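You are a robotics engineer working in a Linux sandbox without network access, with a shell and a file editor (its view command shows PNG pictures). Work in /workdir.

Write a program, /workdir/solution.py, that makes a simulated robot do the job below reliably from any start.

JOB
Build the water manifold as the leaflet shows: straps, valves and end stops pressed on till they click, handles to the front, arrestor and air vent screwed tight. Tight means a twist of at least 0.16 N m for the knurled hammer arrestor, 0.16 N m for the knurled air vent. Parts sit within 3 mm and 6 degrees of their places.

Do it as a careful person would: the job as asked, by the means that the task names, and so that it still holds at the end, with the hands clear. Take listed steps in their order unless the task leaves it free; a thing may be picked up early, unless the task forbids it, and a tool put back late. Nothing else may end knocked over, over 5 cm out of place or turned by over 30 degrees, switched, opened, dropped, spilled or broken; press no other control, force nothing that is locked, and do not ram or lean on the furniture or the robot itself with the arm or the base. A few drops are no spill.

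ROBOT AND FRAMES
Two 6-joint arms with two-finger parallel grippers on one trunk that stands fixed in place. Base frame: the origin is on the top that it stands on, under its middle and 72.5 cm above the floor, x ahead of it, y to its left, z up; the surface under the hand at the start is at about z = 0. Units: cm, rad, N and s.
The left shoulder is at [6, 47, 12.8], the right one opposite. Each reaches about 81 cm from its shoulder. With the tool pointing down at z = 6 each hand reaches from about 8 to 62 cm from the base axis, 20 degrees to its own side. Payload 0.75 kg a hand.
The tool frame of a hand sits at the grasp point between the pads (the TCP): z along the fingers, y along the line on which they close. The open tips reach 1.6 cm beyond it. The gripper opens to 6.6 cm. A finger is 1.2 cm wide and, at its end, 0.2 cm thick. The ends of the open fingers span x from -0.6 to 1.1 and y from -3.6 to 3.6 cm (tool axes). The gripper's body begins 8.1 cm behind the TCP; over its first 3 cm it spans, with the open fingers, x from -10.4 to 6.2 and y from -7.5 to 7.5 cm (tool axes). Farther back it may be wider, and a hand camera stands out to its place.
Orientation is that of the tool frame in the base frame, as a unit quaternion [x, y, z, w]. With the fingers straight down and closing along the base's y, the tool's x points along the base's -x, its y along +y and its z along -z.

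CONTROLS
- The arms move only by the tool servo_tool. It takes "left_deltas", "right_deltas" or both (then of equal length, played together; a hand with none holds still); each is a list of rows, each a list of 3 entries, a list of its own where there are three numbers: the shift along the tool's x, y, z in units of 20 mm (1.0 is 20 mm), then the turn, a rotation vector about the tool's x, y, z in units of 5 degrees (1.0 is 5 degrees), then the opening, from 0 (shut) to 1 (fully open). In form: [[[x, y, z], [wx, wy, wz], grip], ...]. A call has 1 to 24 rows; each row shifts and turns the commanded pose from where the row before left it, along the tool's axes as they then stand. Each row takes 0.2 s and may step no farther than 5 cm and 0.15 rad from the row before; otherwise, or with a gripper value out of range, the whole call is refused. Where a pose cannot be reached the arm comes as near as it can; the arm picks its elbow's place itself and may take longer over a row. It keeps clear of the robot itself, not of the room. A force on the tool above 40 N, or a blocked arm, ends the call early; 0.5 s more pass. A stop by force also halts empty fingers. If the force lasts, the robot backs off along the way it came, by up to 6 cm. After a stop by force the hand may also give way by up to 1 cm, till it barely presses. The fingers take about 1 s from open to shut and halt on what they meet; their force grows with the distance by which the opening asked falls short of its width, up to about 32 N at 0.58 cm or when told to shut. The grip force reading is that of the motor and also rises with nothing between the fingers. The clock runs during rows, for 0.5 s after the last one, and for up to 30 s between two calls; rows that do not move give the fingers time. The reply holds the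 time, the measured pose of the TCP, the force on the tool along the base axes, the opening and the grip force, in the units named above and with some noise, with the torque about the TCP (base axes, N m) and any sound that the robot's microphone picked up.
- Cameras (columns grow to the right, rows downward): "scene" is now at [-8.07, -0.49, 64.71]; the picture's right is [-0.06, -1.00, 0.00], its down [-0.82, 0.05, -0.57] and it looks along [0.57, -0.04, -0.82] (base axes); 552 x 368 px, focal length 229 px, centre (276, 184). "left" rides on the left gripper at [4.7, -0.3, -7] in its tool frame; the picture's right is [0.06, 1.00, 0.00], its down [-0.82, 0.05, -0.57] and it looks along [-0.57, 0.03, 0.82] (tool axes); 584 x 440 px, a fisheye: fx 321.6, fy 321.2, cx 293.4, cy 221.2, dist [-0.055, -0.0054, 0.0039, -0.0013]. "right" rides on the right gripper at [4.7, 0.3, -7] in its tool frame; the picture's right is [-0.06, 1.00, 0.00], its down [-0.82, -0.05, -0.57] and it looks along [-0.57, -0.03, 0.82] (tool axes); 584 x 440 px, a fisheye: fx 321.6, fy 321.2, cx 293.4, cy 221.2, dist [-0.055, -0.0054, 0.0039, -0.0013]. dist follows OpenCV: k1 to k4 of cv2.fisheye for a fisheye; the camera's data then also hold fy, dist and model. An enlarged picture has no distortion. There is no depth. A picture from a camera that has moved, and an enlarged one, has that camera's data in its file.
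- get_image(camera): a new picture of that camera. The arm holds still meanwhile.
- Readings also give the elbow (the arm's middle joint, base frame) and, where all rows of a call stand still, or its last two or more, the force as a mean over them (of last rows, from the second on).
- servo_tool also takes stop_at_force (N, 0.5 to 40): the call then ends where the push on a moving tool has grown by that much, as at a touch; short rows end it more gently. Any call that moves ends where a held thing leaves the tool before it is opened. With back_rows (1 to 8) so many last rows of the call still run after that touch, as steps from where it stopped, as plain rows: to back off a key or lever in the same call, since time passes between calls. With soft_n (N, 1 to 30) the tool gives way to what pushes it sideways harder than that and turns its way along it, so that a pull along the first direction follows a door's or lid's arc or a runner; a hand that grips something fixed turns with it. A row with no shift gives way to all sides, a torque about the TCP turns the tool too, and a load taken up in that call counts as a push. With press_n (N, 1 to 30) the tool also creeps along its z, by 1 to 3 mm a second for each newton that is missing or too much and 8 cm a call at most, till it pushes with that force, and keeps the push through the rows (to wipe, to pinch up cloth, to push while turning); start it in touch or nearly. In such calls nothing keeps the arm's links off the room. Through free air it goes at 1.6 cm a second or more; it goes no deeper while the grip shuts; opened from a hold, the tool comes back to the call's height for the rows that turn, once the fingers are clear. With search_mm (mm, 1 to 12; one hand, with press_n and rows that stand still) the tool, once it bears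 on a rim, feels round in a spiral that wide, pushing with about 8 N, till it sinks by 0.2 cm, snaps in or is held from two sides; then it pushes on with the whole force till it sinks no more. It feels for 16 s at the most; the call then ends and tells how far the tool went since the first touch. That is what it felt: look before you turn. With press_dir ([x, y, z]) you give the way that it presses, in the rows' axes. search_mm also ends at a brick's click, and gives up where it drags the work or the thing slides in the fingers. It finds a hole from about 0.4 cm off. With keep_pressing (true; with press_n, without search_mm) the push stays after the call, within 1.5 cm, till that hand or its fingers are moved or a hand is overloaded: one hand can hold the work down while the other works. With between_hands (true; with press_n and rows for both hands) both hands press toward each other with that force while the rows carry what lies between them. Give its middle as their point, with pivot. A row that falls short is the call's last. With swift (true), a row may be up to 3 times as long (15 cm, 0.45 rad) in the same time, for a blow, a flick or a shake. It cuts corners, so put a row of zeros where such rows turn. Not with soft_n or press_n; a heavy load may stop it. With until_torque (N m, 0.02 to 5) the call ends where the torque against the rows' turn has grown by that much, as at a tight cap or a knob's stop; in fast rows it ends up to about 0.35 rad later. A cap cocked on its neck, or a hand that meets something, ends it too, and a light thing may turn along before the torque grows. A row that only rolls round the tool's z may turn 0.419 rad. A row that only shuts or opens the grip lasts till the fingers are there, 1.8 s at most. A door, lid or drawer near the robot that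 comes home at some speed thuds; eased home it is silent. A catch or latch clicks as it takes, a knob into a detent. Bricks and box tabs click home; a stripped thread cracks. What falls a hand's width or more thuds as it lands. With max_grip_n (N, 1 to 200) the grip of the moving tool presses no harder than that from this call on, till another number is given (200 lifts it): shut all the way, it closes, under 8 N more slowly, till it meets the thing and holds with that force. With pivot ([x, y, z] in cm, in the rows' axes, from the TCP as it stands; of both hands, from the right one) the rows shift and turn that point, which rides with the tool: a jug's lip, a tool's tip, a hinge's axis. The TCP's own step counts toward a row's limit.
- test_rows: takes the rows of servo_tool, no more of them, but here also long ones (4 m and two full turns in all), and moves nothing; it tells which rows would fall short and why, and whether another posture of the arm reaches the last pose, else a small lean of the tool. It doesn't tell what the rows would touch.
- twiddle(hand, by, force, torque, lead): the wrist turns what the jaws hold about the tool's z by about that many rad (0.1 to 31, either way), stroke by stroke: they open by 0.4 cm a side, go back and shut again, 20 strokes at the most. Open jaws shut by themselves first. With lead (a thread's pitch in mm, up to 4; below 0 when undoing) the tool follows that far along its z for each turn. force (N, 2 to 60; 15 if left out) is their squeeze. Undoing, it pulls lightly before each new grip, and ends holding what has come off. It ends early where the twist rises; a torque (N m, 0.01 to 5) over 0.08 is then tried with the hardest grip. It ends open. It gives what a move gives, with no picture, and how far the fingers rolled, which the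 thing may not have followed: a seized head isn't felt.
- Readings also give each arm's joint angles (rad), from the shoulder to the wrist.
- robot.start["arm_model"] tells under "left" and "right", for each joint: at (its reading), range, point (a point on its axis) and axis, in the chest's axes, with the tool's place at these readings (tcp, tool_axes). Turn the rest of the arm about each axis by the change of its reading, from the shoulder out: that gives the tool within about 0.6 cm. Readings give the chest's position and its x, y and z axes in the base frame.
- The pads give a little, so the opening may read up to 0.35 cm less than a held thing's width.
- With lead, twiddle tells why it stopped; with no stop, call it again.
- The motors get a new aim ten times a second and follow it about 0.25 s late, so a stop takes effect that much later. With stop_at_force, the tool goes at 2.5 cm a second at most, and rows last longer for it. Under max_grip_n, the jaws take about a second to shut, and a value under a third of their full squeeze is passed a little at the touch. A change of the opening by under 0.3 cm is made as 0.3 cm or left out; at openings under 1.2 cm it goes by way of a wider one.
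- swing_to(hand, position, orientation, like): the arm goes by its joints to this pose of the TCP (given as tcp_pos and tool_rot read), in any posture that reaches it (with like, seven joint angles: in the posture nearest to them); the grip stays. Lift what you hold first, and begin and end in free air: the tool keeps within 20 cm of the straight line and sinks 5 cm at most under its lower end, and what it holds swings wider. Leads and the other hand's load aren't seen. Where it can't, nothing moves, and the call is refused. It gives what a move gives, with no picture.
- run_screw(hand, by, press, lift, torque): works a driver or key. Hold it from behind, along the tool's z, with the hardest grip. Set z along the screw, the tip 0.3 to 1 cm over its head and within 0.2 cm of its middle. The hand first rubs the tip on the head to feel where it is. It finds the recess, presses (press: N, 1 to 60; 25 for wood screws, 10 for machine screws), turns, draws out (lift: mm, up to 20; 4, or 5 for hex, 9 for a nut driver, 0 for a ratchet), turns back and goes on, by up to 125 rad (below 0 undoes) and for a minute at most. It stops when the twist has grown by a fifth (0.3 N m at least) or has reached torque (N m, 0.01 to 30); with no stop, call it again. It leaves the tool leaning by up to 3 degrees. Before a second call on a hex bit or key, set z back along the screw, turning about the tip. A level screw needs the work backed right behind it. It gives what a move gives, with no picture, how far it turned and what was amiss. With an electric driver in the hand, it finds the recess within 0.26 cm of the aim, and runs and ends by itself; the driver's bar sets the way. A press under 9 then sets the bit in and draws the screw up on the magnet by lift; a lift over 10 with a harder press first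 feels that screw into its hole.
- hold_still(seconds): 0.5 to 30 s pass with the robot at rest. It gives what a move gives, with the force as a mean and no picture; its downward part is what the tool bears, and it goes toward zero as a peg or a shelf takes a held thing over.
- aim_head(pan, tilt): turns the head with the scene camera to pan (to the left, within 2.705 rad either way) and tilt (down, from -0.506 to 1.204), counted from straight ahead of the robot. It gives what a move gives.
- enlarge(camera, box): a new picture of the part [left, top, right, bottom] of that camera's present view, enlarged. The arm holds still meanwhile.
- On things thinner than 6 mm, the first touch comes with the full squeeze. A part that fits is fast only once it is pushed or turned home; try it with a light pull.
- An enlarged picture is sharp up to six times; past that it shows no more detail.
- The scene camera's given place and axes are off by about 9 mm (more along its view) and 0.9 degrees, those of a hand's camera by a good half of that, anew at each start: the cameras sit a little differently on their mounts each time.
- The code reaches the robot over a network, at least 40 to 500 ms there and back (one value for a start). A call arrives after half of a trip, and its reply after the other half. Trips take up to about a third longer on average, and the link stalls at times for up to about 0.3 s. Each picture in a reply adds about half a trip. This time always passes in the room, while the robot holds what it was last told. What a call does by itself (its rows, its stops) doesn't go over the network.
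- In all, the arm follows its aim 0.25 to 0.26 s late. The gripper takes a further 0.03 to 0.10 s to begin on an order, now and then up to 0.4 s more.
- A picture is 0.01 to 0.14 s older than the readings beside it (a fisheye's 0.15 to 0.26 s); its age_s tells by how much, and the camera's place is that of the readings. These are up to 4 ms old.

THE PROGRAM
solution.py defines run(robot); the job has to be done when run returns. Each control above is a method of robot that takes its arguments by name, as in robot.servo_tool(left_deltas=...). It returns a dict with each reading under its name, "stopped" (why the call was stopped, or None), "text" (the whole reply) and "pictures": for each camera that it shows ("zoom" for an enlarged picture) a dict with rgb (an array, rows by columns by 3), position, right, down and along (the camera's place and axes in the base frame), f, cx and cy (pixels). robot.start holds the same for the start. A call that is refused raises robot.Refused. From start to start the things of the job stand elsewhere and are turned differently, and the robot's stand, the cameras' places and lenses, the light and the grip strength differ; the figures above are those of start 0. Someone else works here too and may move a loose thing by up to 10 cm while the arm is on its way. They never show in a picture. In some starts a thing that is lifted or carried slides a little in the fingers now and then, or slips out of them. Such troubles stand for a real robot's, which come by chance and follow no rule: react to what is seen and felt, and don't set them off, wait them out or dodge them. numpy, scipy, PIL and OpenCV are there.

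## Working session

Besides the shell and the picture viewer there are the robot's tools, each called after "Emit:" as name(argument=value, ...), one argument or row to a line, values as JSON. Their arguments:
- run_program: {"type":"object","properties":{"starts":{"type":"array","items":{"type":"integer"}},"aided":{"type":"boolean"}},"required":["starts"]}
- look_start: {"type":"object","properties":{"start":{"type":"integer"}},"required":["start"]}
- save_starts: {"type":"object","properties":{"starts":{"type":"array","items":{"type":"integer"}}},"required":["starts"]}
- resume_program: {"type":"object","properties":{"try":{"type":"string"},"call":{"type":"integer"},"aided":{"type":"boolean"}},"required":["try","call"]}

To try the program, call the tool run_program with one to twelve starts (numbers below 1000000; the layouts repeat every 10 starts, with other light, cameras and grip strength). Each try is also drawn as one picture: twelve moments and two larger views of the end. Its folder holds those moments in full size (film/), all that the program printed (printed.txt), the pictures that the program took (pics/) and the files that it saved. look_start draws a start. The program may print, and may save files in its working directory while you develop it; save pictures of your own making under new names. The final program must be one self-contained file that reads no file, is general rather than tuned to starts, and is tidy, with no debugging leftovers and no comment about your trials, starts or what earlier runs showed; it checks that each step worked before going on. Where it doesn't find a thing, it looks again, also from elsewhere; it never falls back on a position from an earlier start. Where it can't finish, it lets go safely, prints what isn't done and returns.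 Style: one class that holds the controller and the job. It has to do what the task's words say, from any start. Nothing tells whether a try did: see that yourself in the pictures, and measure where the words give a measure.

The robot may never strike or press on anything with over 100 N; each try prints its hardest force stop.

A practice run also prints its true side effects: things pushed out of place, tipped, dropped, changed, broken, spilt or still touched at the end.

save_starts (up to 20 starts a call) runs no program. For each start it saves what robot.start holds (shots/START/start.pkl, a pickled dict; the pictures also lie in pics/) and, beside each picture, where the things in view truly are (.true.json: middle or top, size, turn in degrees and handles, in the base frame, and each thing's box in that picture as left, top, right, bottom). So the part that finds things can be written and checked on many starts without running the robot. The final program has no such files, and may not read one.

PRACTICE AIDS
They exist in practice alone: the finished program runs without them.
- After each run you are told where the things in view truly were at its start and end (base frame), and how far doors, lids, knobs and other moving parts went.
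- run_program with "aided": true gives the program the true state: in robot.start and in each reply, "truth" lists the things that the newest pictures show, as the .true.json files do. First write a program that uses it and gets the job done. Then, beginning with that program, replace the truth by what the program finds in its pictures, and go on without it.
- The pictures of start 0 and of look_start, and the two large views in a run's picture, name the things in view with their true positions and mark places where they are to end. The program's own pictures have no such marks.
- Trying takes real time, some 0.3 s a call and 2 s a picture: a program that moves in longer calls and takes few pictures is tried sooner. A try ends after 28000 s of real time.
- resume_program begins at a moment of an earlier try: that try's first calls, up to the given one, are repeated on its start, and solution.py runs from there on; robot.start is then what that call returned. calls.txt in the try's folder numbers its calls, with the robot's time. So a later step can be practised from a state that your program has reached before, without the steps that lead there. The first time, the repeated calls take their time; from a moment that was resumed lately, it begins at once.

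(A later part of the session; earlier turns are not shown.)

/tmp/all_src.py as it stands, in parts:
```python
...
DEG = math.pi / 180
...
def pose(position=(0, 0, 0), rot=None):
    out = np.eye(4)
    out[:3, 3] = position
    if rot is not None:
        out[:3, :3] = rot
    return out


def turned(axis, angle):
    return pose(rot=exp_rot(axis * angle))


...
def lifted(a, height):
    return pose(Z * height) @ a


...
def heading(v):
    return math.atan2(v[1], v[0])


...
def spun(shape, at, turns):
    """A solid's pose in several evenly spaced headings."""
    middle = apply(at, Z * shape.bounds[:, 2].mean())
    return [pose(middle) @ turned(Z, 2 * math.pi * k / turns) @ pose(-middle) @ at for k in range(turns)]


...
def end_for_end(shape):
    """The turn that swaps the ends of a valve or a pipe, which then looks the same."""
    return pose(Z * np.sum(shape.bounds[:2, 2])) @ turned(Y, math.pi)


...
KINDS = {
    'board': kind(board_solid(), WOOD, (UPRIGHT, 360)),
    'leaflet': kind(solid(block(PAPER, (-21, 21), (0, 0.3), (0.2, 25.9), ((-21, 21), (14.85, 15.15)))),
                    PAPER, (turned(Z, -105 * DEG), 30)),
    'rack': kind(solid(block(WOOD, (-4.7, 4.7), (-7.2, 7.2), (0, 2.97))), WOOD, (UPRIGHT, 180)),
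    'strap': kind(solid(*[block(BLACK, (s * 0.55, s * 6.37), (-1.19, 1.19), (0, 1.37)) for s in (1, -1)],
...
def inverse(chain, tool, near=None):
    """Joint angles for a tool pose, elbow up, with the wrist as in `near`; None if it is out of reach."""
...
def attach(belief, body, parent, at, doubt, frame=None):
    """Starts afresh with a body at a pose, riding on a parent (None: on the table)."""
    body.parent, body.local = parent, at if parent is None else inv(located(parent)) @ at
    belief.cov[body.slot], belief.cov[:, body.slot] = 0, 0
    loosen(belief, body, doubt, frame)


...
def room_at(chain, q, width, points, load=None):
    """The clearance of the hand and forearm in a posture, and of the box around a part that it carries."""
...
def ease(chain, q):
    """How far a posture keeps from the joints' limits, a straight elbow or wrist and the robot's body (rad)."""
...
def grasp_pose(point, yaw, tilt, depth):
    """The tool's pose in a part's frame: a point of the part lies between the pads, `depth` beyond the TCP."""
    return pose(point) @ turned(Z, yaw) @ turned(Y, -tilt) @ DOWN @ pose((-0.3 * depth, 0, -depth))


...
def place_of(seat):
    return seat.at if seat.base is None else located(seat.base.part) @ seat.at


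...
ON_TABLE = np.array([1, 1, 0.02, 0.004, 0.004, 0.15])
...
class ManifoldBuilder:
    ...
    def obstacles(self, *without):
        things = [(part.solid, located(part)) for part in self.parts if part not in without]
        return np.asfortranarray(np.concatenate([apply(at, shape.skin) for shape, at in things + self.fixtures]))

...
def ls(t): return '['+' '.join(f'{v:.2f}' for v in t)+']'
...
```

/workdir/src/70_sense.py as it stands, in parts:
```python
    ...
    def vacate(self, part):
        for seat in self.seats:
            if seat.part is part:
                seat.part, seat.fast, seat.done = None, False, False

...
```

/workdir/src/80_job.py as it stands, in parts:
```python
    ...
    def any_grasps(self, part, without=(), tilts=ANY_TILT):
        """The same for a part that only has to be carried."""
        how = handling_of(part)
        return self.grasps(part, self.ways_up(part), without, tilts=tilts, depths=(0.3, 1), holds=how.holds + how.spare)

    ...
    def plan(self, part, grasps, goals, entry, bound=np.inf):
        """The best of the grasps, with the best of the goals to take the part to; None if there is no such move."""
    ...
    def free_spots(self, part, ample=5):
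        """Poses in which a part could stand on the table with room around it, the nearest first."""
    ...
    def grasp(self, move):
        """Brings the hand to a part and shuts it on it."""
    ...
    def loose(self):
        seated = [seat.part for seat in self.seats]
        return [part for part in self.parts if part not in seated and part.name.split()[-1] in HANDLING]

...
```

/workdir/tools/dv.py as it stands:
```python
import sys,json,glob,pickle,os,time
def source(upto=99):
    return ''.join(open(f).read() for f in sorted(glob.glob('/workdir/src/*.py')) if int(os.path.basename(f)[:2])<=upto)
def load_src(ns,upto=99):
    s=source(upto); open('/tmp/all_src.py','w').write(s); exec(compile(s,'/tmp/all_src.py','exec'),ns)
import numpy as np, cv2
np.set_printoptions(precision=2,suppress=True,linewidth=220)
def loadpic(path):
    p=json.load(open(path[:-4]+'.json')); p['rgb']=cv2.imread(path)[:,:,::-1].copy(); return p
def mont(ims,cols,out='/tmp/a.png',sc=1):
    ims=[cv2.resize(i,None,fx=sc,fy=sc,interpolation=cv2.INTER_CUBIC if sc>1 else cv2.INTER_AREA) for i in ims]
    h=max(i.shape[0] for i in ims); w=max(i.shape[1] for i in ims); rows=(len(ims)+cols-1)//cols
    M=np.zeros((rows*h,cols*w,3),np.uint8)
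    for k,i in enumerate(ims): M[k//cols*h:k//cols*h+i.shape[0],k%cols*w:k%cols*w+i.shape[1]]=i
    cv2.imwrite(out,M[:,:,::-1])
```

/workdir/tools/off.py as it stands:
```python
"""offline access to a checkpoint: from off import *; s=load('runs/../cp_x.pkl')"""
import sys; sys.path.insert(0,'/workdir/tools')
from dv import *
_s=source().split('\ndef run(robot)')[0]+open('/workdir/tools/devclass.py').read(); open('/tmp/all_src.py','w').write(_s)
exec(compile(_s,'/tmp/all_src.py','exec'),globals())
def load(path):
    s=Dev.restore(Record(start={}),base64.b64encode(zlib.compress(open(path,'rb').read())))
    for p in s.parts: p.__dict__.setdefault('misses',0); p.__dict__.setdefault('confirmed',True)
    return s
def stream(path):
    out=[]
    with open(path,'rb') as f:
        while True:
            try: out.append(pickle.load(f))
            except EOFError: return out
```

View /tmp/m.png

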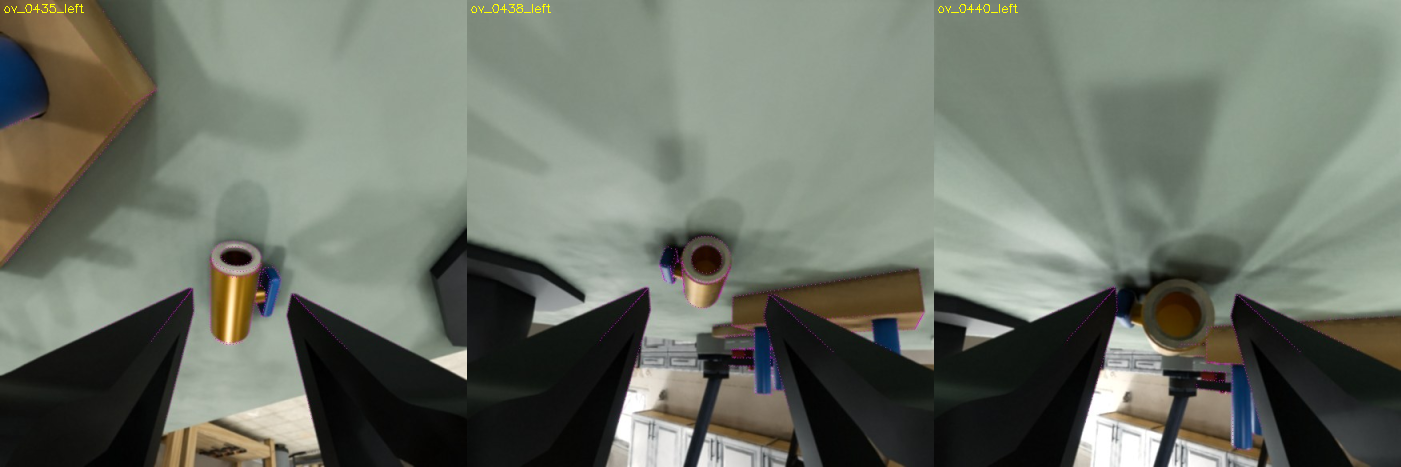

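```bash
cd /workdir; cat src/30_fit.py; sed -n 1,280p src/10_geom.py | grep -n "^def \|^[A-Z_]* =" 
```

```text
# ---------------------------------------------------------------- matching models to pictures

# Per material, from TABLE to PAPER: the middle and half range of its hue, its saturations and its brightnesses.
LOOKS = np.array([(0, 180, 0, 0.19, 70, 999), (38, 8, 0.21, 0.56, 30, 205), (0, 180, 0, 0.2, 35, 999),
                  (216, 14, 0.3, 9, 12, 999), (4, 8, 0.3, 9, 15, 999), (43, 9, 0.53, 9, 22, 999),
                  (21, 10, 0.5, 9, 18, 999), (0, 180, 0, 0.2, 0, 65), (0, 180, 0, 0.24, 95, 999),
                  (0, 180, 0, 9, 0, 48), (0, 180, 0, 9, 0, 999)], np.float32)
TABLE_COLOUR = np.array([113, 124, 112], np.float32)


def tones(rgb):
    """Hue, saturation and brightness; highlights get back some of the saturation that they lose."""
    rgb = np.ascontiguousarray(rgb, np.float32)
    bright = rgb.max(-1)
    saturation = (bright - rgb.min(-1)) / (bright + 15)
    saturation += np.maximum(saturation - 0.11, 0) * np.maximum(bright - 170, 0) / 22
    return np.stack([cv2.cvtColor(rgb, cv2.COLOR_RGB2HSV)[..., 0], saturation, bright], -1)


def likeness(tone, material):
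    """How well colours suit materials, from 0 to 1. Glare suits any metal."""
    hue, span, dullest, purest, darkest, brightest = np.moveaxis(LOOKS[material], -1, 0)
    h, s, v = np.moveaxis(tone, -1, 0)
    away = (np.maximum(np.abs((h - hue + 180) % 360 - 180) - span, 0) / 4) ** 2
    away += ((s - np.clip(s, dullest, purest)) / 0.06) ** 2 + ((v - np.clip(v, darkest, brightest)) / (4 + v / 9)) ** 2
    return np.maximum(1 / (1 + away), np.isin(material, (BRASS, COPPER)) * np.clip((v - 170) / 30, 0, 0.8))


def make_view(picture, at):
    return Record(pose=at, f=picture['f'], centre=np.array([picture['cx'], picture['cy']]) - 0.5,
                  rgb=cv2.GaussianBlur(picture['rgb'].astype(np.float32), (0, 0), 0.7))


def balanced(view, camera):
    """Evens out a camera's colour cast, learnt from its first view, and each view's exposure, going by the table."""
    pixels = np.stack(np.meshgrid(*(np.arange(0, size, 6) for size in view.rgb.shape[1::-1])), -1)
    rgb, spot = view.rgb[::6, ::6], on_level(view, pixels, 0)
    rgb = rgb[(np.abs(spot[..., :2] - (26, 0)) < (28, 44)).all(-1) & (rgb[..., 1] > 55)]
    tints = rgb / rgb[:, 1:2]
    if camera.tint is None:
        camera.tint = TABLE_COLOUR / TABLE_COLOUR[1]
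        for span in (0.2, 0.1, 0.06, 0.04):
            near = np.abs(tints - camera.tint).max(1) < span
            camera.tint = np.median(tints[near], 0) if near.any() else camera.tint
    near = np.abs(tints - camera.tint).max(1) < 0.035
    if near.sum() > 0.06 * pixels[..., 0].size:
        camera.gain = (TABLE_COLOUR[1] / np.median(rgb[near, 1])) ** 0.7
    view.rgb *= TABLE_COLOUR / TABLE_COLOUR[1] / camera.tint * camera.gain
    view.tone = tones(view.rgb)
    return view


def visible_edges(view, world, wanted, spacing=6, clear=3.5):
    """The model edges of the wanted bodies that should show in the view, with the material on either side."""
    origin = view.pose[:3, 3]
    centre = apply(inv(view.pose), world.middle)
    near = np.linalg.norm(centre[:, :2], axis=1) - world.radius * 2.5 < centre[:, 2] * 1000 / view.f
    point, tangent, piece = outline(world, origin, spacing / view.f, np.isin(world.owner[:-1], wanted) & near)
    pixel = project(view, point)
    keep = in_frame(view, pixel, 6) & ((point - origin) @ view.pose[:3, 2] > 2)
    point, tangent, piece, pixel = point[keep], tangent[keep], piece[keep], pixel[keep]
    distance = np.linalg.norm(point - origin, axis=1)
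    keep = cast(world, origin, unit(point - origin))[1] > distance - 0.03
    point, tangent, piece, pixel, distance = point[keep], tangent[keep], piece[keep], pixel[keep], distance[keep]
    along = unit(project(view, point + tangent * 0.01) - pixel)
    across = along[:, ::-1] * (1, -1)
    probes = pixel[:, None] + across[:, None] * np.array([-clear, -0.4, 0.4, clear])[:, None]
    met, far, normal = cast(world, origin, rays_through(view, probes.reshape(-1, 2)))
    met, far, normal = met.reshape(-1, 4), far.reshape(-1, 4), normal.reshape(-1, 4, 3)
    material = world.material[met]
    step = np.abs(far[:, 1] - far[:, 2]) > 0.5
    crease = (normal[:, 1] * normal[:, 2]).sum(1) < 0.5
    differ = material[:, 1] != material[:, 2]
    keep = (differ | step | crease) & (met[:, 1:3] == piece[:, None]).any(1)
    keep &= (material[:, 0] == material[:, 1]) & (material[:, 3] == material[:, 2])
    keep &= (material >= 0).all(1)
    keep &= differ | ((normal[:, :2].prod(1).sum(1) > 0.8) & (normal[:, 2:].prod(1).sum(1) > 0.8))
    return Record(point=point[keep], across=across[keep], sides=material[keep, 1:3], piece=piece[keep],
                  owner=world.owner[piece[keep]], weight=np.where(differ, 1.0, 0.35)[keep])


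def edge_candidates(view, edges, reach, count=4):
    """The likeliest places of each model edge in the picture, as offsets across it, and their merits."""
    pad = 4
    steps = np.arange(-reach - pad, reach + pad + 1)
    line = project(view, edges.point)[:, None] + edges.across[:, None] * steps[:, None]
    along = (edges.across[:, ::-1] * (1, -1))[:, None]
    rgb = sum(sample(view.rgb, line + along * k) for k in (-1.5, 0, 1.5)) / 3
    tone = tones(rgb)
    slope = np.linalg.norm(rgb[:, 2:] - rgb[:, :-2], axis=2)
    before, at, after = (slope[:, pad - 1 + k:slope.shape[1] - pad + 1 + k] for k in (-1, 0, 1))
    first, second = tone[:, 1:-2 * pad + 1], tone[:, 2 * pad - 1:-1]
    contrast = at / (rgb[:, pad:-pad].mean(2) + 30)
    merit = contrast ** 2 / (contrast ** 2 + 0.08 ** 2) * (at > before) * (at >= after)
    merit *= np.sqrt(likeness(first, edges.sides[:, :1]) * likeness(second, edges.sides[:, 1:]))
    merit *= in_frame(view, line[:, pad:-pad], 3) * (0.5 + 0.5 * np.minimum(contrast / 0.4, 1))
    place = steps[pad:-pad] + np.clip(0.5 * (after - before) / np.maximum(2 * at - before - after, 1e-3), -0.5, 0.5)
    best = np.argsort(-merit, axis=1)[:, :count]
    return np.take_along_axis(place, best, 1), np.take_along_axis(merit, best, 1)


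def edge_gradient(view, edges):
    """How many pixels each edge point moves across its edge per cm of shift."""
    local = apply(inv(view.pose), edges.point)
    flat = local[:, :2] / local[:, 2:]
    return np.c_[edges.across, -(edges.across * flat).sum(1)] * view.f / local[:, 2:] @ view.pose[:3, :3].T


def best_shift(view, edges, reach):
    """The shift in pixels that puts the most model edges between the right colours."""
    keep = np.flatnonzero(edges.sides[:, 0] != edges.sides[:, 1])
    keep = keep[::len(keep) // 400 + 1]
    if len(keep) < 8:
        return np.zeros(2)
    pixel, across, sides = project(view, edges.point[keep]), edges.across[keep], edges.sides[keep]
    steps = np.arange(-reach, reach + 1, 3)
    shifts = np.stack(np.meshgrid(steps, steps), -1).reshape(-1, 2)
    score = np.zeros(len(shifts))
    for material in np.unique(sides):
        like = likeness(view.tone, material)
        for side, sign in ((0, 1), (1, -1)):
            mine = sides[:, side] == material
            if mine.any():
                at, out = pixel[mine, None] + shifts, across[mine, None] * 3.5 * sign
                score += (sample(like, at - out) - sample(like, at + out)).sum(0)
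    return shifts[np.argmax(score * (1 - 0.15 * (shifts ** 2).sum(1) / reach ** 2))]


def soft_match(place, merit, predicted, blur):
    """Weighs each edge's candidates by merit and nearness: the pull on the edge and its weight."""
    gap = place - predicted[:, None]
    share = merit * np.exp(-0.5 * (gap / blur) ** 2)
    total = share.sum(1)
    return (share * gap).sum(1) / (total + 1e-12), total / (total + 0.15)
27:DEG = math.pi / 180
30:def unit(v):
34:def exp_rot(w):
38:def log_rot(rot):
42:def pose(position=(0, 0, 0), rot=None):
50:def turned(axis, angle):
54:def inv(a):
58:def apply(a, points):
62:def nudged(a, twist):
67:def offset(a, b):
72:def adjoint(a):
78:def lifted(a, height):
82:def aligning(a, b):
88:def heading(v):
92:def wrap(angle):
99:CORNERS = np.array(list(itertools.product((0, 1), repeat=3)))
100:BLOCK_EDGES = np.array([(a, a + bit) for bit in (1, 2, 4) for a in range(8) if not a & bit])
101:BLOCK_FACES = np.array([(0, 1, 3, 2), (4, 6, 7, 5), (0, 4, 5, 1), (2, 3, 7, 6), (0, 2, 6, 4), (1, 5, 7, 3)])
104:def block(material, xs, ys, zs, top=None):
110:def lathe(material, profile, at=(0, 0, 0), axis=Z):
116:def solid(*groups):
124:def make_solid(blocks, cones, materials):
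131:def skin(shape, spacing=0.7):
148:def spun(shape, at, turns):
154:def compose(items):
173:def cast(world, origin, rays):
213:def spread(counts):
220:def outline(world, origin, spacing, chosen):
253:def camera_pose(picture):
258:def project(view, points):
263:def rays_through(view, pixels):
268:def on_level(view, pixels, height):
273:def in_frame(view, pixels, margin=0):
278:def sample(image, pixels):
```

```bash
cd /workdir/tools; cat > /tmp/t8.py <<'E'
import sys; sys.path.insert(0,'/workdir/tools')
from off import *
import glob,time
os.chdir('/tmp')
for run in ('034_start159','033_start147','030_start127'):
    s=load(sorted(glob.glob(f'/workdir/runs/{run}/cp_14_*.pkl'),key=lambda f:int(f[:-4].split('_')[-1]))[0]); seat=s.seats[14]
    part=[p for p in s.loose() if p.name==seat.name][0]; around=s.obstacles(part); place=place_of(seat)
    print(run,place[:3,3].round(2),[a.chain.zero.round(3)[0] for a in s.arms],[a.chain.shoulder.round(2) for a in s.arms])
    out=[]
    for arm in s.arms:
      for tilt in range(-45,50,5):
        for yaw in range(0,360,5):
          for h,depth in ((2.4,1),(2.4,0.3),(1.8,1)):
            tool=place@grasp_pose((0,0,h),yaw*DEG,tilt*DEG,depth)
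            qs=[inverse(arm.chain,t) for t in (tool,lifted(tool,4.2),tool@pose(-Z*5))]
            e=[ease(arm.chain,q) for q in qs]
            if min(e)<0: continue
            r=[room_at(arm.chain,q,2.66+0.8,around) for q in qs]
            out.append((min(r),arm.side,tilt,yaw,h,depth,np.round(e,2).tolist(),np.round(r,2).tolist()))
    for o in sorted(out,reverse=True)[:12]: print('  ',o[1:])
E
OMP_NUM_THREADS=1 python3 /tmp/t8.py
```

```text
034_start159 [ 12.71 -10.47   5.61] [np.float64(0.008), np.float64(-0.004)] [array([ 6.42, 47.14, 12.86]), array([  6.75, -47.23,  12.76])]
   ('right', 20, 315, 2.4, 1, [0.03, 0.03, 0.09], [0.56, 1.57, 2.0])
   ('right', -15, 130, 2.4, 1, [0.02, 0.02, 0.07], [0.54, 1.52, 2.0])
   ('right', 20, 310, 2.4, 1, [0.06, 0.06, 0.13], [0.54, 1.62, 2.0])
   ('right', -20, 130, 2.4, 1, [0.09, 0.09, 0.15], [0.54, 1.47, 2.0])
   ('right', -20, 140, 2.4, 1, [0.01, 0.01, 0.06], [0.44, 1.58, 2.0])
   ('right', -20, 135, 2.4, 1, [0.05, 0.05, 0.11], [0.41, 1.5, 2.0])
   ('right', -15, 130, 1.8, 1, [0.02, 0.02, 0.07], [0.41, 1.33, 2.0])
   ('right', -20, 130, 2.4, 0.3, [0.07, 0.07, 0.14], [0.41, 1.13, 2.0])
   ('left', 35, 330, 2.4, 1, [0.01, 0.01, 0.14], [0.39, 2.0, 2.0])
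   ('right', 35, 330, 2.4, 1, [0.01, 0.01, 0.05], [0.39, 2.0, 2.0])
   ('right', -20, 135, 2.4, 0.3, [0.03, 0.03, 0.09], [0.34, 1.21, 2.0])
   ('right', -25, 135, 2.4, 1, [0.1, 0.1, 0.17], [0.33, 1.56, 2.0])
033_start147 [ 12.92 -10.25   5.58] [np.float64(-0.007), np.float64(0.041)] [array([ 5.69, 47.12, 12.72]), array([  6.19, -46.3 ,  12.76])]
   ('right', -20, 160, 2.4, 0.3, [0.03, 0.03, 0.05], [0.91, 1.94, 2.0])
   ('right', -15, 160, 2.4, 0.3, [0.02, 0.02, 0.03], [0.91, 2.0, 2.0])
   ('right', -5, 10, 2.4, 0.3, [0.01, 0.01, 0.03], [0.9, 2.0, 2.0])
   ('right', -20, 160, 1.8, 1, [0.04, 0.04, 0.06], [0.9, 2.0, 2.0])
   ('right', 10, 335, 2.4, 1, [0.02, 0.02, 0.04], [0.9, 2.0, 2.0])
   ('right', -10, 155, 2.4, 1, [0.03, 0.03, 0.05], [0.9, 2.0, 2.0])
   ('right', 15, 340, 1.8, 1, [0.02, 0.02, 0.03], [0.9, 2.0, 2.0])
   ('right', -15, 160, 1.8, 1, [0.02, 0.02, 0.04], [0.9, 2.0, 2.0])
   ('right', -25, 160, 2.4, 1, [0.05, 0.05, 0.07], [0.9, 2.0, 2.0])
   ('right', 25, 340, 2.4, 1, [0.03, 0.04, 0.04], [0.9, 2.0, 2.0])
   ('right', 20, 340, 1.8, 1, [0.03, 0.03, 0.04], [0.89, 2.0, 2.0])
   ('right', -20, 160, 2.4, 1, [0.04, 0.04, 0.06], [0.89, 2.0, 2.0])
030_start127 [ 13.2  -10.29   5.52] [np.float64(-0.006), np.float64(0.043)] [array([ 5.66, 47.11, 12.63]), array([  6.29, -46.29,  12.66])]
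   ('right', -20, 160, 2.4, 0.3, [0.05, 0.05, 0.06], [0.91, 1.92, 2.0])
   ('right', -20, 165, 2.4, 0.3, [0.0, 0.0, 0.01], [0.91, 2.0, 2.0])
   ('right', -15, 160, 2.4, 0.3, [0.03, 0.03, 0.04], [0.91, 2.0, 2.0])
   ('right', -5, 5, 2.4, 0.3, [0.02, 0.02, 0.03], [0.9, 2.0, 2.0])
   ('right', -5, 10, 2.4, 0.3, [0.03, 0.03, 0.05], [0.9, 2.0, 2.0])
   ('right', -20, 160, 1.8, 1, [0.05, 0.05, 0.07], [0.9, 2.0, 2.0])
   ('right', -5, 155, 2.4, 1, [0.01, 0.01, 0.02], [0.9, 2.0, 2.0])
   ('right', 5, 335, 2.4, 1, [0.0, 0.0, 0.01], [0.9, 2.0, 2.0])
   ('right', 15, 340, 1.8, 1, [0.03, 0.03, 0.03], [0.9, 2.0, 2.0])
   ('right', -15, 160, 1.8, 1, [0.03, 0.03, 0.05], [0.9, 2.0, 2.0])
   ('right', 25, 340, 2.4, 1, [0.02, 0.03, 0.02], [0.9, 2.0, 2.0])
   ('right', -20, 165, 1.8, 1, [0.01, 0.01, 0.01], [0.89, 2.0, 2.0])
```

```bash
cd /workdir/tools; cat > /tmp/t9.py <<'E'
import sys; sys.path.insert(0,'/workdir/tools')
from off import *
import glob,time
os.chdir('/tmp')
f=sorted(glob.glob(f'/workdir/runs/034_start150/cp_12_*.pkl'),key=lambda f:int(f[:-4].split('_')[-1])); print(f)
s=load(f[-1]); seat=s.seats[12]
part=[p for p in s.parts if p.name==seat.name and p.misses][0]
s.vacate(part); attach(s.belief,part,None,pose((17.5,6.4,0))@turned(Z,-90*DEG),ON_TABLE)
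def tilt(g): return round(math.degrees(math.atan2(-g[2,0],-g[2,2])))
for tl in (55,-50,70,-45,45,60,-60,90,-90):
    print(tl,[(m.arm.side[0],m.point[2],round(heading(m.grasp[:3,1])/DEG),round(float(m.cost),1)) for m in s.any_grasps(part,tilts=(tl,))][:8])
print([ls(a[:3,3]) for a in s.free_spots(part,9)[:8]])
E
OMP_NUM_THREADS=1 python3 /tmp/t9.py
```

```text
['/workdir/runs/034_start150/cp_12_364.pkl', '/workdir/runs/034_start150/cp_12_397.pkl', '/workdir/runs/034_start150/cp_12_416.pkl', '/workdir/runs/034_start150/cp_12_454.pkl']
55 [('r', 5.4, -60, 3.1), ('l', 5.85, 90, 2.2), ('r', 5.85, -90, 2.7), ('r', 5.85, -75, 2.5), ('r', 5.85, -60, 2.4), ('r', 5.4, -60, 4.6), ('l', 5.85, 90, 3.7), ('r', 5.85, -90, 4.2)]
-50 [('r', 5.85, 105, 1.4), ('l', 5.85, -90, 1.6), ('r', 5.85, 105, 2.1), ('l', 5.85, -90, 2.3), ('r', 5.85, 105, 2.9), ('l', 5.85, -90, 3.1), ('r', 5.85, 105, 3.6), ('l', 5.85, -90, 3.8)]
70 [('l', 5.85, 90, 2.8), ('r', 5.85, -90, 2.5), ('l', 5.85, 90, 4.3), ('r', 5.85, -90, 4.0)]
-45 [('r', 5.85, 90, 1.9), ('r', 5.85, 105, 1.5), ('l', 5.85, -90, 1.8), ('r', 5.85, 90, 2.6), ('r', 5.85, 105, 2.1), ('l', 5.85, -90, 2.4), ('r', 5.85, 90, 3.4), ('r', 5.85, 105, 3.0)]
45 [('r', 5.85, -45, 2.2), ('r', 4.5, -45, 2.3), ('r', 5.4, -60, 2.2), ('r', 5.4, -45, 2.5), ('l', 5.85, 90, 2.6), ('r', 5.85, -90, 2.6), ('r', 5.85, -75, 2.4), ('r', 5.85, -60, 2.4)]
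60 [('l', 5.85, 90, 1.8), ('r', 5.85, -90, 2.5), ('l', 5.85, 90, 3.3), ('r', 5.85, -90, 4.0)]
-60 [('r', 5.85, 90, 1.7), ('l', 5.85, -90, 1.3), ('r', 5.4, 90, 2.7), ('l', 5.4, -90, 2.0), ('r', 5.85, 90, 2.8), ('l', 5.85, -90, 2.1), ('r', 5.85, 90, 3.2), ('l', 5.85, -90, 2.8)]
90 []
-90 []
['[14.00 9.00 0.00]', '[14.00 21.00 0.00]', '[14.00 -9.00 0.00]', '[20.00 27.00 0.00]', '[29.00 30.00 0.00]', '[14.00 0.00 0.00]', '[14.00 -18.00 0.00]', '[47.00 -27.00 0.00]']
```

```bash
cd /workdir; for f in runs/0[23]*/log.txt; do n=$(grep -c "^\[.*PICK" $f); d=$(grep -cE "left the tool|has left the fingers" $f); sl=$(grep -E "slid \[" $f | awk -F'slid \\[' '{split($2,a," "); if (a[1]^2+a[2]^2+a[3]^2>0.3) c++} END{print c+0}'); m=$(grep -cE "not where" $f); echo "$(echo $f | cut -d/ -f2) picks $n drops $d slides $sl notwhere $m"; done; grep -E -A9 "left the tool" runs/0[23]*/log.txt | grep -E "forget|found" | cut -c1-140
```

```text
024_start0 picks 11 drops 0 slides 0 notwhere 1
027_start7 picks 6 drops 2 slides 0 notwhere 3
028_start100 picks 0 drops 0 slides 0 notwhere 0
028_start101 picks 0 drops 0 slides 0 notwhere 0
028_start102 picks 0 drops 0 slides 0 notwhere 0
028_start103 picks 0 drops 0 slides 0 notwhere 0
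028_start104 picks 0 drops 0 slides 0 notwhere 0
028_start105 picks 0 drops 0 slides 0 notwhere 0
028_start106 picks 0 drops 0 slides 0 notwhere 0
028_start108 picks 0 drops 0 slides 0 notwhere 0
028_start109 picks 0 drops 0 slides 0 notwhere 0
028_start7 picks 0 drops 0 slides 0 notwhere 0
029_start110 picks 32 drops 0 slides 0 notwhere 7
029_start115 picks 20 drops 0 slides 0 notwhere 2
030_start121 picks 16 drops 0 slides 0 notwhere 2
030_start122 picks 11 drops 0 slides 0 notwhere 0
030_start123 picks 11 drops 1 slides 0 notwhere 0
030_start124 picks 12 drops 0 slides 0 notwhere 0
030_start126 picks 11 drops 0 slides 0 notwhere 0
030_start127 picks 23 drops 0 slides 0 notwhere 3
030_start128 picks 11 drops 0 slides 0 notwhere 0
030_start129 picks 8 drops 0 slides 0 notwhere 8
031_start7 picks 0 drops 0 slides 0 notwhere 0
032_start131 picks 10 drops 3 slides 0 notwhere 2
032_start132 picks 4 drops 0 slides 0 notwhere 0
032_start137 picks 7 drops 2 slides 0 notwhere 1
032_start139 picks 6 drops 5 slides 0 notwhere 4
033_start141 picks 27 drops 0 slides 0 notwhere 0
033_start142 picks 10 drops 0 slides 0 notwhere 0
033_start147 picks 21 drops 0 slides 0 notwhere 0
033_start149 picks 11 drops 0 slides 0 notwhere 1
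034_start150 picks 16 drops 1 slides 1 notwhere 0
034_start152 picks 22 drops 0 slides 1 notwhere 0
034_start153 picks 23 drops 0 slides 2 notwhere 1
034_start154 picks 23 drops 0 slides 1 notwhere 0
034_start155 picks 20 drops 0 slides 0 notwhere 0
034_start156 picks 22 drops 0 slides 0 notwhere 11
034_start158 picks 22 drops 0 slides 0 notwhere 0
034_start159 picks 75 drops 0 slides 0 notwhere 8
runs/027_start7/log.txt-[77 171s]   forget blue bar [20.93 -5.81 9.44] 320/0.45
runs/027_start7/log.txt-[85 178s]   found blue bar [21.47 -8.67 4.16] up 1.0 yaw -89
runs/027_start7/log.txt-[87 193s]   forget blue bar [21.64 -8.58 4.16] 130/0.63
runs/027_start7/log.txt-[87 193s]   found blue bar [20.76 -10.67 4.16] up 1.0 yaw -90
runs/030_start123/log.txt-[253 499s]   forget blue valve [26.95 12.08 12.90] 174/0.66
runs/030_start123/log.txt-[261 506s]   found blue valve [20.31 15.52 1.14] up 0.0 yaw -89
runs/032_start131/log.txt-[50 103s]   forget red bar [39.41 -5.16 6.09] 331/0.71
runs/032_start131/log.txt-[58 110s]   found red bar [39.16 -5.29 2.36] up 1.0 yaw -90
runs/032_start131/log.txt-[385 680s]   forget arrestor [30.32 -14.49 11.09] 49/0.17
runs/032_start131/log.txt-[385 680s]   found arrestor [35.53 -16.80 1.48] up -0.0 yaw 153
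runs/032_start137/log.txt-[427 780s]   forget arrestor [20.92 -15.76 11.14] 43/0.11
runs/032_start139/log.txt-[513 810s]   forget arrestor [18.62 -12.80 11.19] 54/0.15
runs/034_start150/log.txt-[329 588s]   forget red valve [26.11 -27.28 16.90] 165/0.62
runs/034_start150/log.txt-[337 594s]   found red valve [25.03 -39.45 1.18] up 0.0 yaw 76
```

```bash
cd /workdir/tools; cat > /tmp/t10.py <<'E'
import sys; sys.path.insert(0,'/workdir/tools')
from off import *
import glob
R=[]
for f in glob.glob('/workdir/runs/03[0-4]*/cp_07_*.pkl'):
    d=pickle.load(open(f,'rb')); k=int(f.split('start')[1].split('/')[0])
    R.append((k%10,k,[ls(a.error[:6]/DEG) for a in d['arms']]))
seen=set()
for r in sorted(R):
    if r[1] not in seen: print(*r); seen.add(r[1])
E
OMP_NUM_THREADS=1 python3 /tmp/t10.py; cd ..; grep -E "SETBACK|slid|moved" runs/034_start15[2-58]/log.txt | cut -c1-170
```

```text
0 150 ['[0.28 0.24 -0.24 -2.49 -0.44 -0.45]', '[-0.37 0.08 -0.17 0.85 0.96 -3.34]']
1 121 ['[-1.14 0.98 -0.90 4.60 1.35 1.28]', '[-0.87 0.08 -0.36 2.03 1.29 0.04]']
1 141 ['[-1.60 0.69 -0.29 4.64 1.39 0.55]', '[-0.78 -0.03 -0.02 2.09 1.38 -0.45]']
2 122 ['[1.42 0.72 -0.62 -2.68 2.09 1.28]', '[-1.04 -0.20 0.37 3.10 -0.95 4.62]']
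2 142 ['[1.76 0.41 -0.28 -2.48 2.21 1.00]', '[-0.56 0.17 -0.30 2.94 -0.88 3.93]']
2 152 ['[1.11 -0.51 0.61 -2.49 2.17 0.40]', '[-0.29 -0.15 0.42 3.06 -1.07 4.14]']
3 123 ['[1.32 -0.53 0.19 -2.11 1.70 0.54]', '[2.24 0.95 -0.66 -4.62 -0.57 0.78]']
3 153 ['[1.28 0.09 0.01 -2.34 1.55 1.26]', '[1.82 0.83 -0.54 -4.50 -0.49 0.92]']
4 124 ['[-1.10 1.86 -1.35 4.51 0.13 0.99]', '[-0.75 -0.30 0.53 0.51 -1.21 0.18]']
4 154 ['[-1.49 0.71 -0.12 4.31 0.50 0.39]', '[-0.34 -0.48 0.84 0.69 -1.18 0.04]']
5 155 ['[-0.20 0.73 -0.53 0.96 1.32 -0.09]', '[-0.58 -0.35 0.22 2.09 0.44 -0.88]']
6 126 ['[0.75 0.01 0.30 -2.14 0.87 1.87]', '[-0.36 0.08 0.13 0.46 3.86 -0.18]']
6 156 ['[0.50 -0.06 -0.01 -2.06 0.92 1.72]', '[-0.61 0.09 0.07 0.50 4.02 -0.11]']
7 127 ['[-0.63 -0.93 0.52 -0.71 -3.25 1.64]', '[2.64 0.39 -0.50 -9.20 1.21 0.47]']
7 147 ['[-0.63 -0.47 0.20 -0.88 -2.94 1.71]', '[2.49 0.33 -0.20 -8.98 1.26 0.40]']
8 128 ['[-0.22 -0.68 0.49 -0.16 -2.14 -0.26]', '[-0.83 -0.00 -0.07 1.99 0.27 0.65]']
8 158 ['[-0.24 -0.46 0.32 -0.28 -2.04 0.15]', '[-0.87 -0.09 0.04 2.02 0.33 0.15]']
9 149 ['[0.48 0.58 -0.52 -2.18 1.66 -1.99]', '[-0.51 0.43 -0.10 0.15 3.59 -2.87]']
9 159 ['[0.79 0.65 -0.82 -2.17 1.65 -1.88]', '[-0.49 0.60 -0.24 0.12 3.61 -2.96]']
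runs/034_start152/log.txt:[25 77s]   look blue_bar 332/0.75 moved [0.26 0.17 -0.03 -0.14 0.09 0.09]  | poor 
runs/034_start152/log.txt:[445 860s]   look board 592/0.66 load 39/0.59 slid [0.49 0.51 -0.64 -4.21 4.24 -0.06] | poor arrestor:56/0.47
runs/034_start152/log.txt:[635 1261s]   look board 570/0.78 load 112/0.66 slid [0.02 0.01 0.18 2.31 -1.19 0.10] | poor 
runs/034_start153/log.txt:[38 105s]   look board 152/0.81 load 332/0.69 slid [0.00 0.01 -0.61 0.15 -0.11 -0.01] | poor 
runs/034_start153/log.txt:[139 294s]   look board 409/0.81 load 165/0.75 slid [-0.00 0.00 -0.59 -0.17 0.44 -0.01] | poor 
runs/034_start153/log.txt:[350 729s]   look  load 52/0.64 slid [0.04 0.01 -0.14 -1.44 5.84 0.19] | poor 
runs/034_start153/log.txt:[357 739s]   look blue_valve 107/0.59 moved [0.48 -0.25 -0.00 -0.00 0.01 -0.05]  | poor 
runs/034_start153/log.txt:[447 928s] SETBACK the end stop is not where it was thought to be
runs/034_start154/log.txt:[406 798s]   look  load 76/0.61 slid [0.02 0.02 -0.20 -1.64 6.67 0.06] | poor 
runs/034_start154/log.txt:[413 807s]   look blue_valve 109/0.61 moved [0.47 -0.34 -0.00 0.00 0.02 0.27]  | poor 
runs/034_start154/log.txt:[512 990s]   look board 468/0.65 load 51/0.71 slid [0.67 0.20 -0.40 -3.88 13.23 -0.08] | poor 
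runs/034_start155/log.txt:[495 891s]   look  load 108/0.57 slid [0.01 -0.01 -0.22 -1.04 0.97 0.17] | poor 
runs/034_start158/log.txt:[354 645s]   look  load 58/0.73 slid [-0.02 -0.01 -0.28 -1.08 6.81 0.48] | poor 
runs/034_start158/log.txt:[363 656s]   look blue_valve 98/0.60 moved [0.59 0.24 -0.00 0.00 0.01 -0.12]  | poor 
```

```bash
cd /workdir/tools; cat >> /tmp/t9.py <<'E'
swap, (rest, _) = end_for_end(part.solid), KINDS[part.name].rests[1]
grasps=list(s.any_grasps(part,tilts=(55, -50, 70, -45, 45)))
print(len(grasps))
for spot in s.free_spots(part,9):
    t=time.time()
    allg=[goal for r in (rest,rest@swap) for goal in spun(part.solid,pose(spot[:3,3])@r,12)]
    goals=[g for g in allg if any(m.cost<m.price+0.9 for m in s.grasps(part,[g@swap],tilts=(55,-50),depths=(1,)))]
    m=s.plan(part,grasps,goals,1); m2=s.plan(part,grasps,allg,1)
    print(ls(spot[:2,3]),len(goals),m and (m.arm.side,round(m.cost,1),tilt(m.grasp)),m2 and (m2.arm.side,round(m2.cost,1),tilt(m2.grasp)),f'{time.time()-t:.1f}s')
E
OMP_NUM_THREADS=1 python3 /tmp/t9.py | tail -28
```

```text
-90 []
['[14.00 9.00 0.00]', '[14.00 21.00 0.00]', '[14.00 -9.00 0.00]', '[20.00 27.00 0.00]', '[29.00 30.00 0.00]', '[14.00 0.00 0.00]', '[14.00 -18.00 0.00]', '[47.00 -27.00 0.00]']
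52
[14.00 9.00] 2 None ('right', np.float64(2.7), -50) 1.9s
[14.00 21.00] 6 None None 1.5s
[14.00 -9.00] 2 None ('right', np.float64(3.7), -50) 2.0s
[20.00 27.00] 6 None None 1.5s
[29.00 30.00] 8 None None 1.9s
[14.00 0.00] 0 None None 2.4s
[14.00 -18.00] 2 None ('right', np.float64(2.7), 55) 2.0s
[47.00 -27.00] 12 ('right', np.float64(2.6), 55) ('right', np.float64(2.6), 55) 1.8s
[14.00 -27.00] 4 None ('right', np.float64(2.7), 55) 1.7s
[26.00 -36.00] 10 ('right', np.float64(2.6), 55) ('right', np.float64(2.6), 55) 1.8s
[41.00 -36.00] 16 ('right', np.float64(2.6), 55) ('right', np.float64(2.6), 55) 2.0s
[23.00 36.00] 4 None None 1.7s
[20.00 15.00] 2 None None 2.0s
[35.00 24.00] 4 None None 2.0s
[50.00 12.00] 0 None None 1.8s
[50.00 3.00] 6 ('right', np.float64(2.7), -50) ('right', np.float64(2.7), -50) 2.6s
[53.00 -33.00] 10 ('right', np.float64(2.7), 55) ('right', np.float64(2.7), 55) 1.9s
[50.00 -6.00] 6 ('right', np.float64(2.7), -50) ('right', np.float64(2.7), -50) 2.4s
[26.00 21.00] 6 None None 2.7s
[35.00 36.00] 14 None None 1.9s
[50.00 -15.00] 4 None ('right', np.float64(2.7), 55) 1.9s
[14.00 33.00] 2 None None 1.9s
[44.00 21.00] 0 None None 2.3s
[53.00 21.00] 2 None None 1.8s
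[38.00 -24.00] 8 None ('right', np.float64(2.6), 55) 2.7s
```

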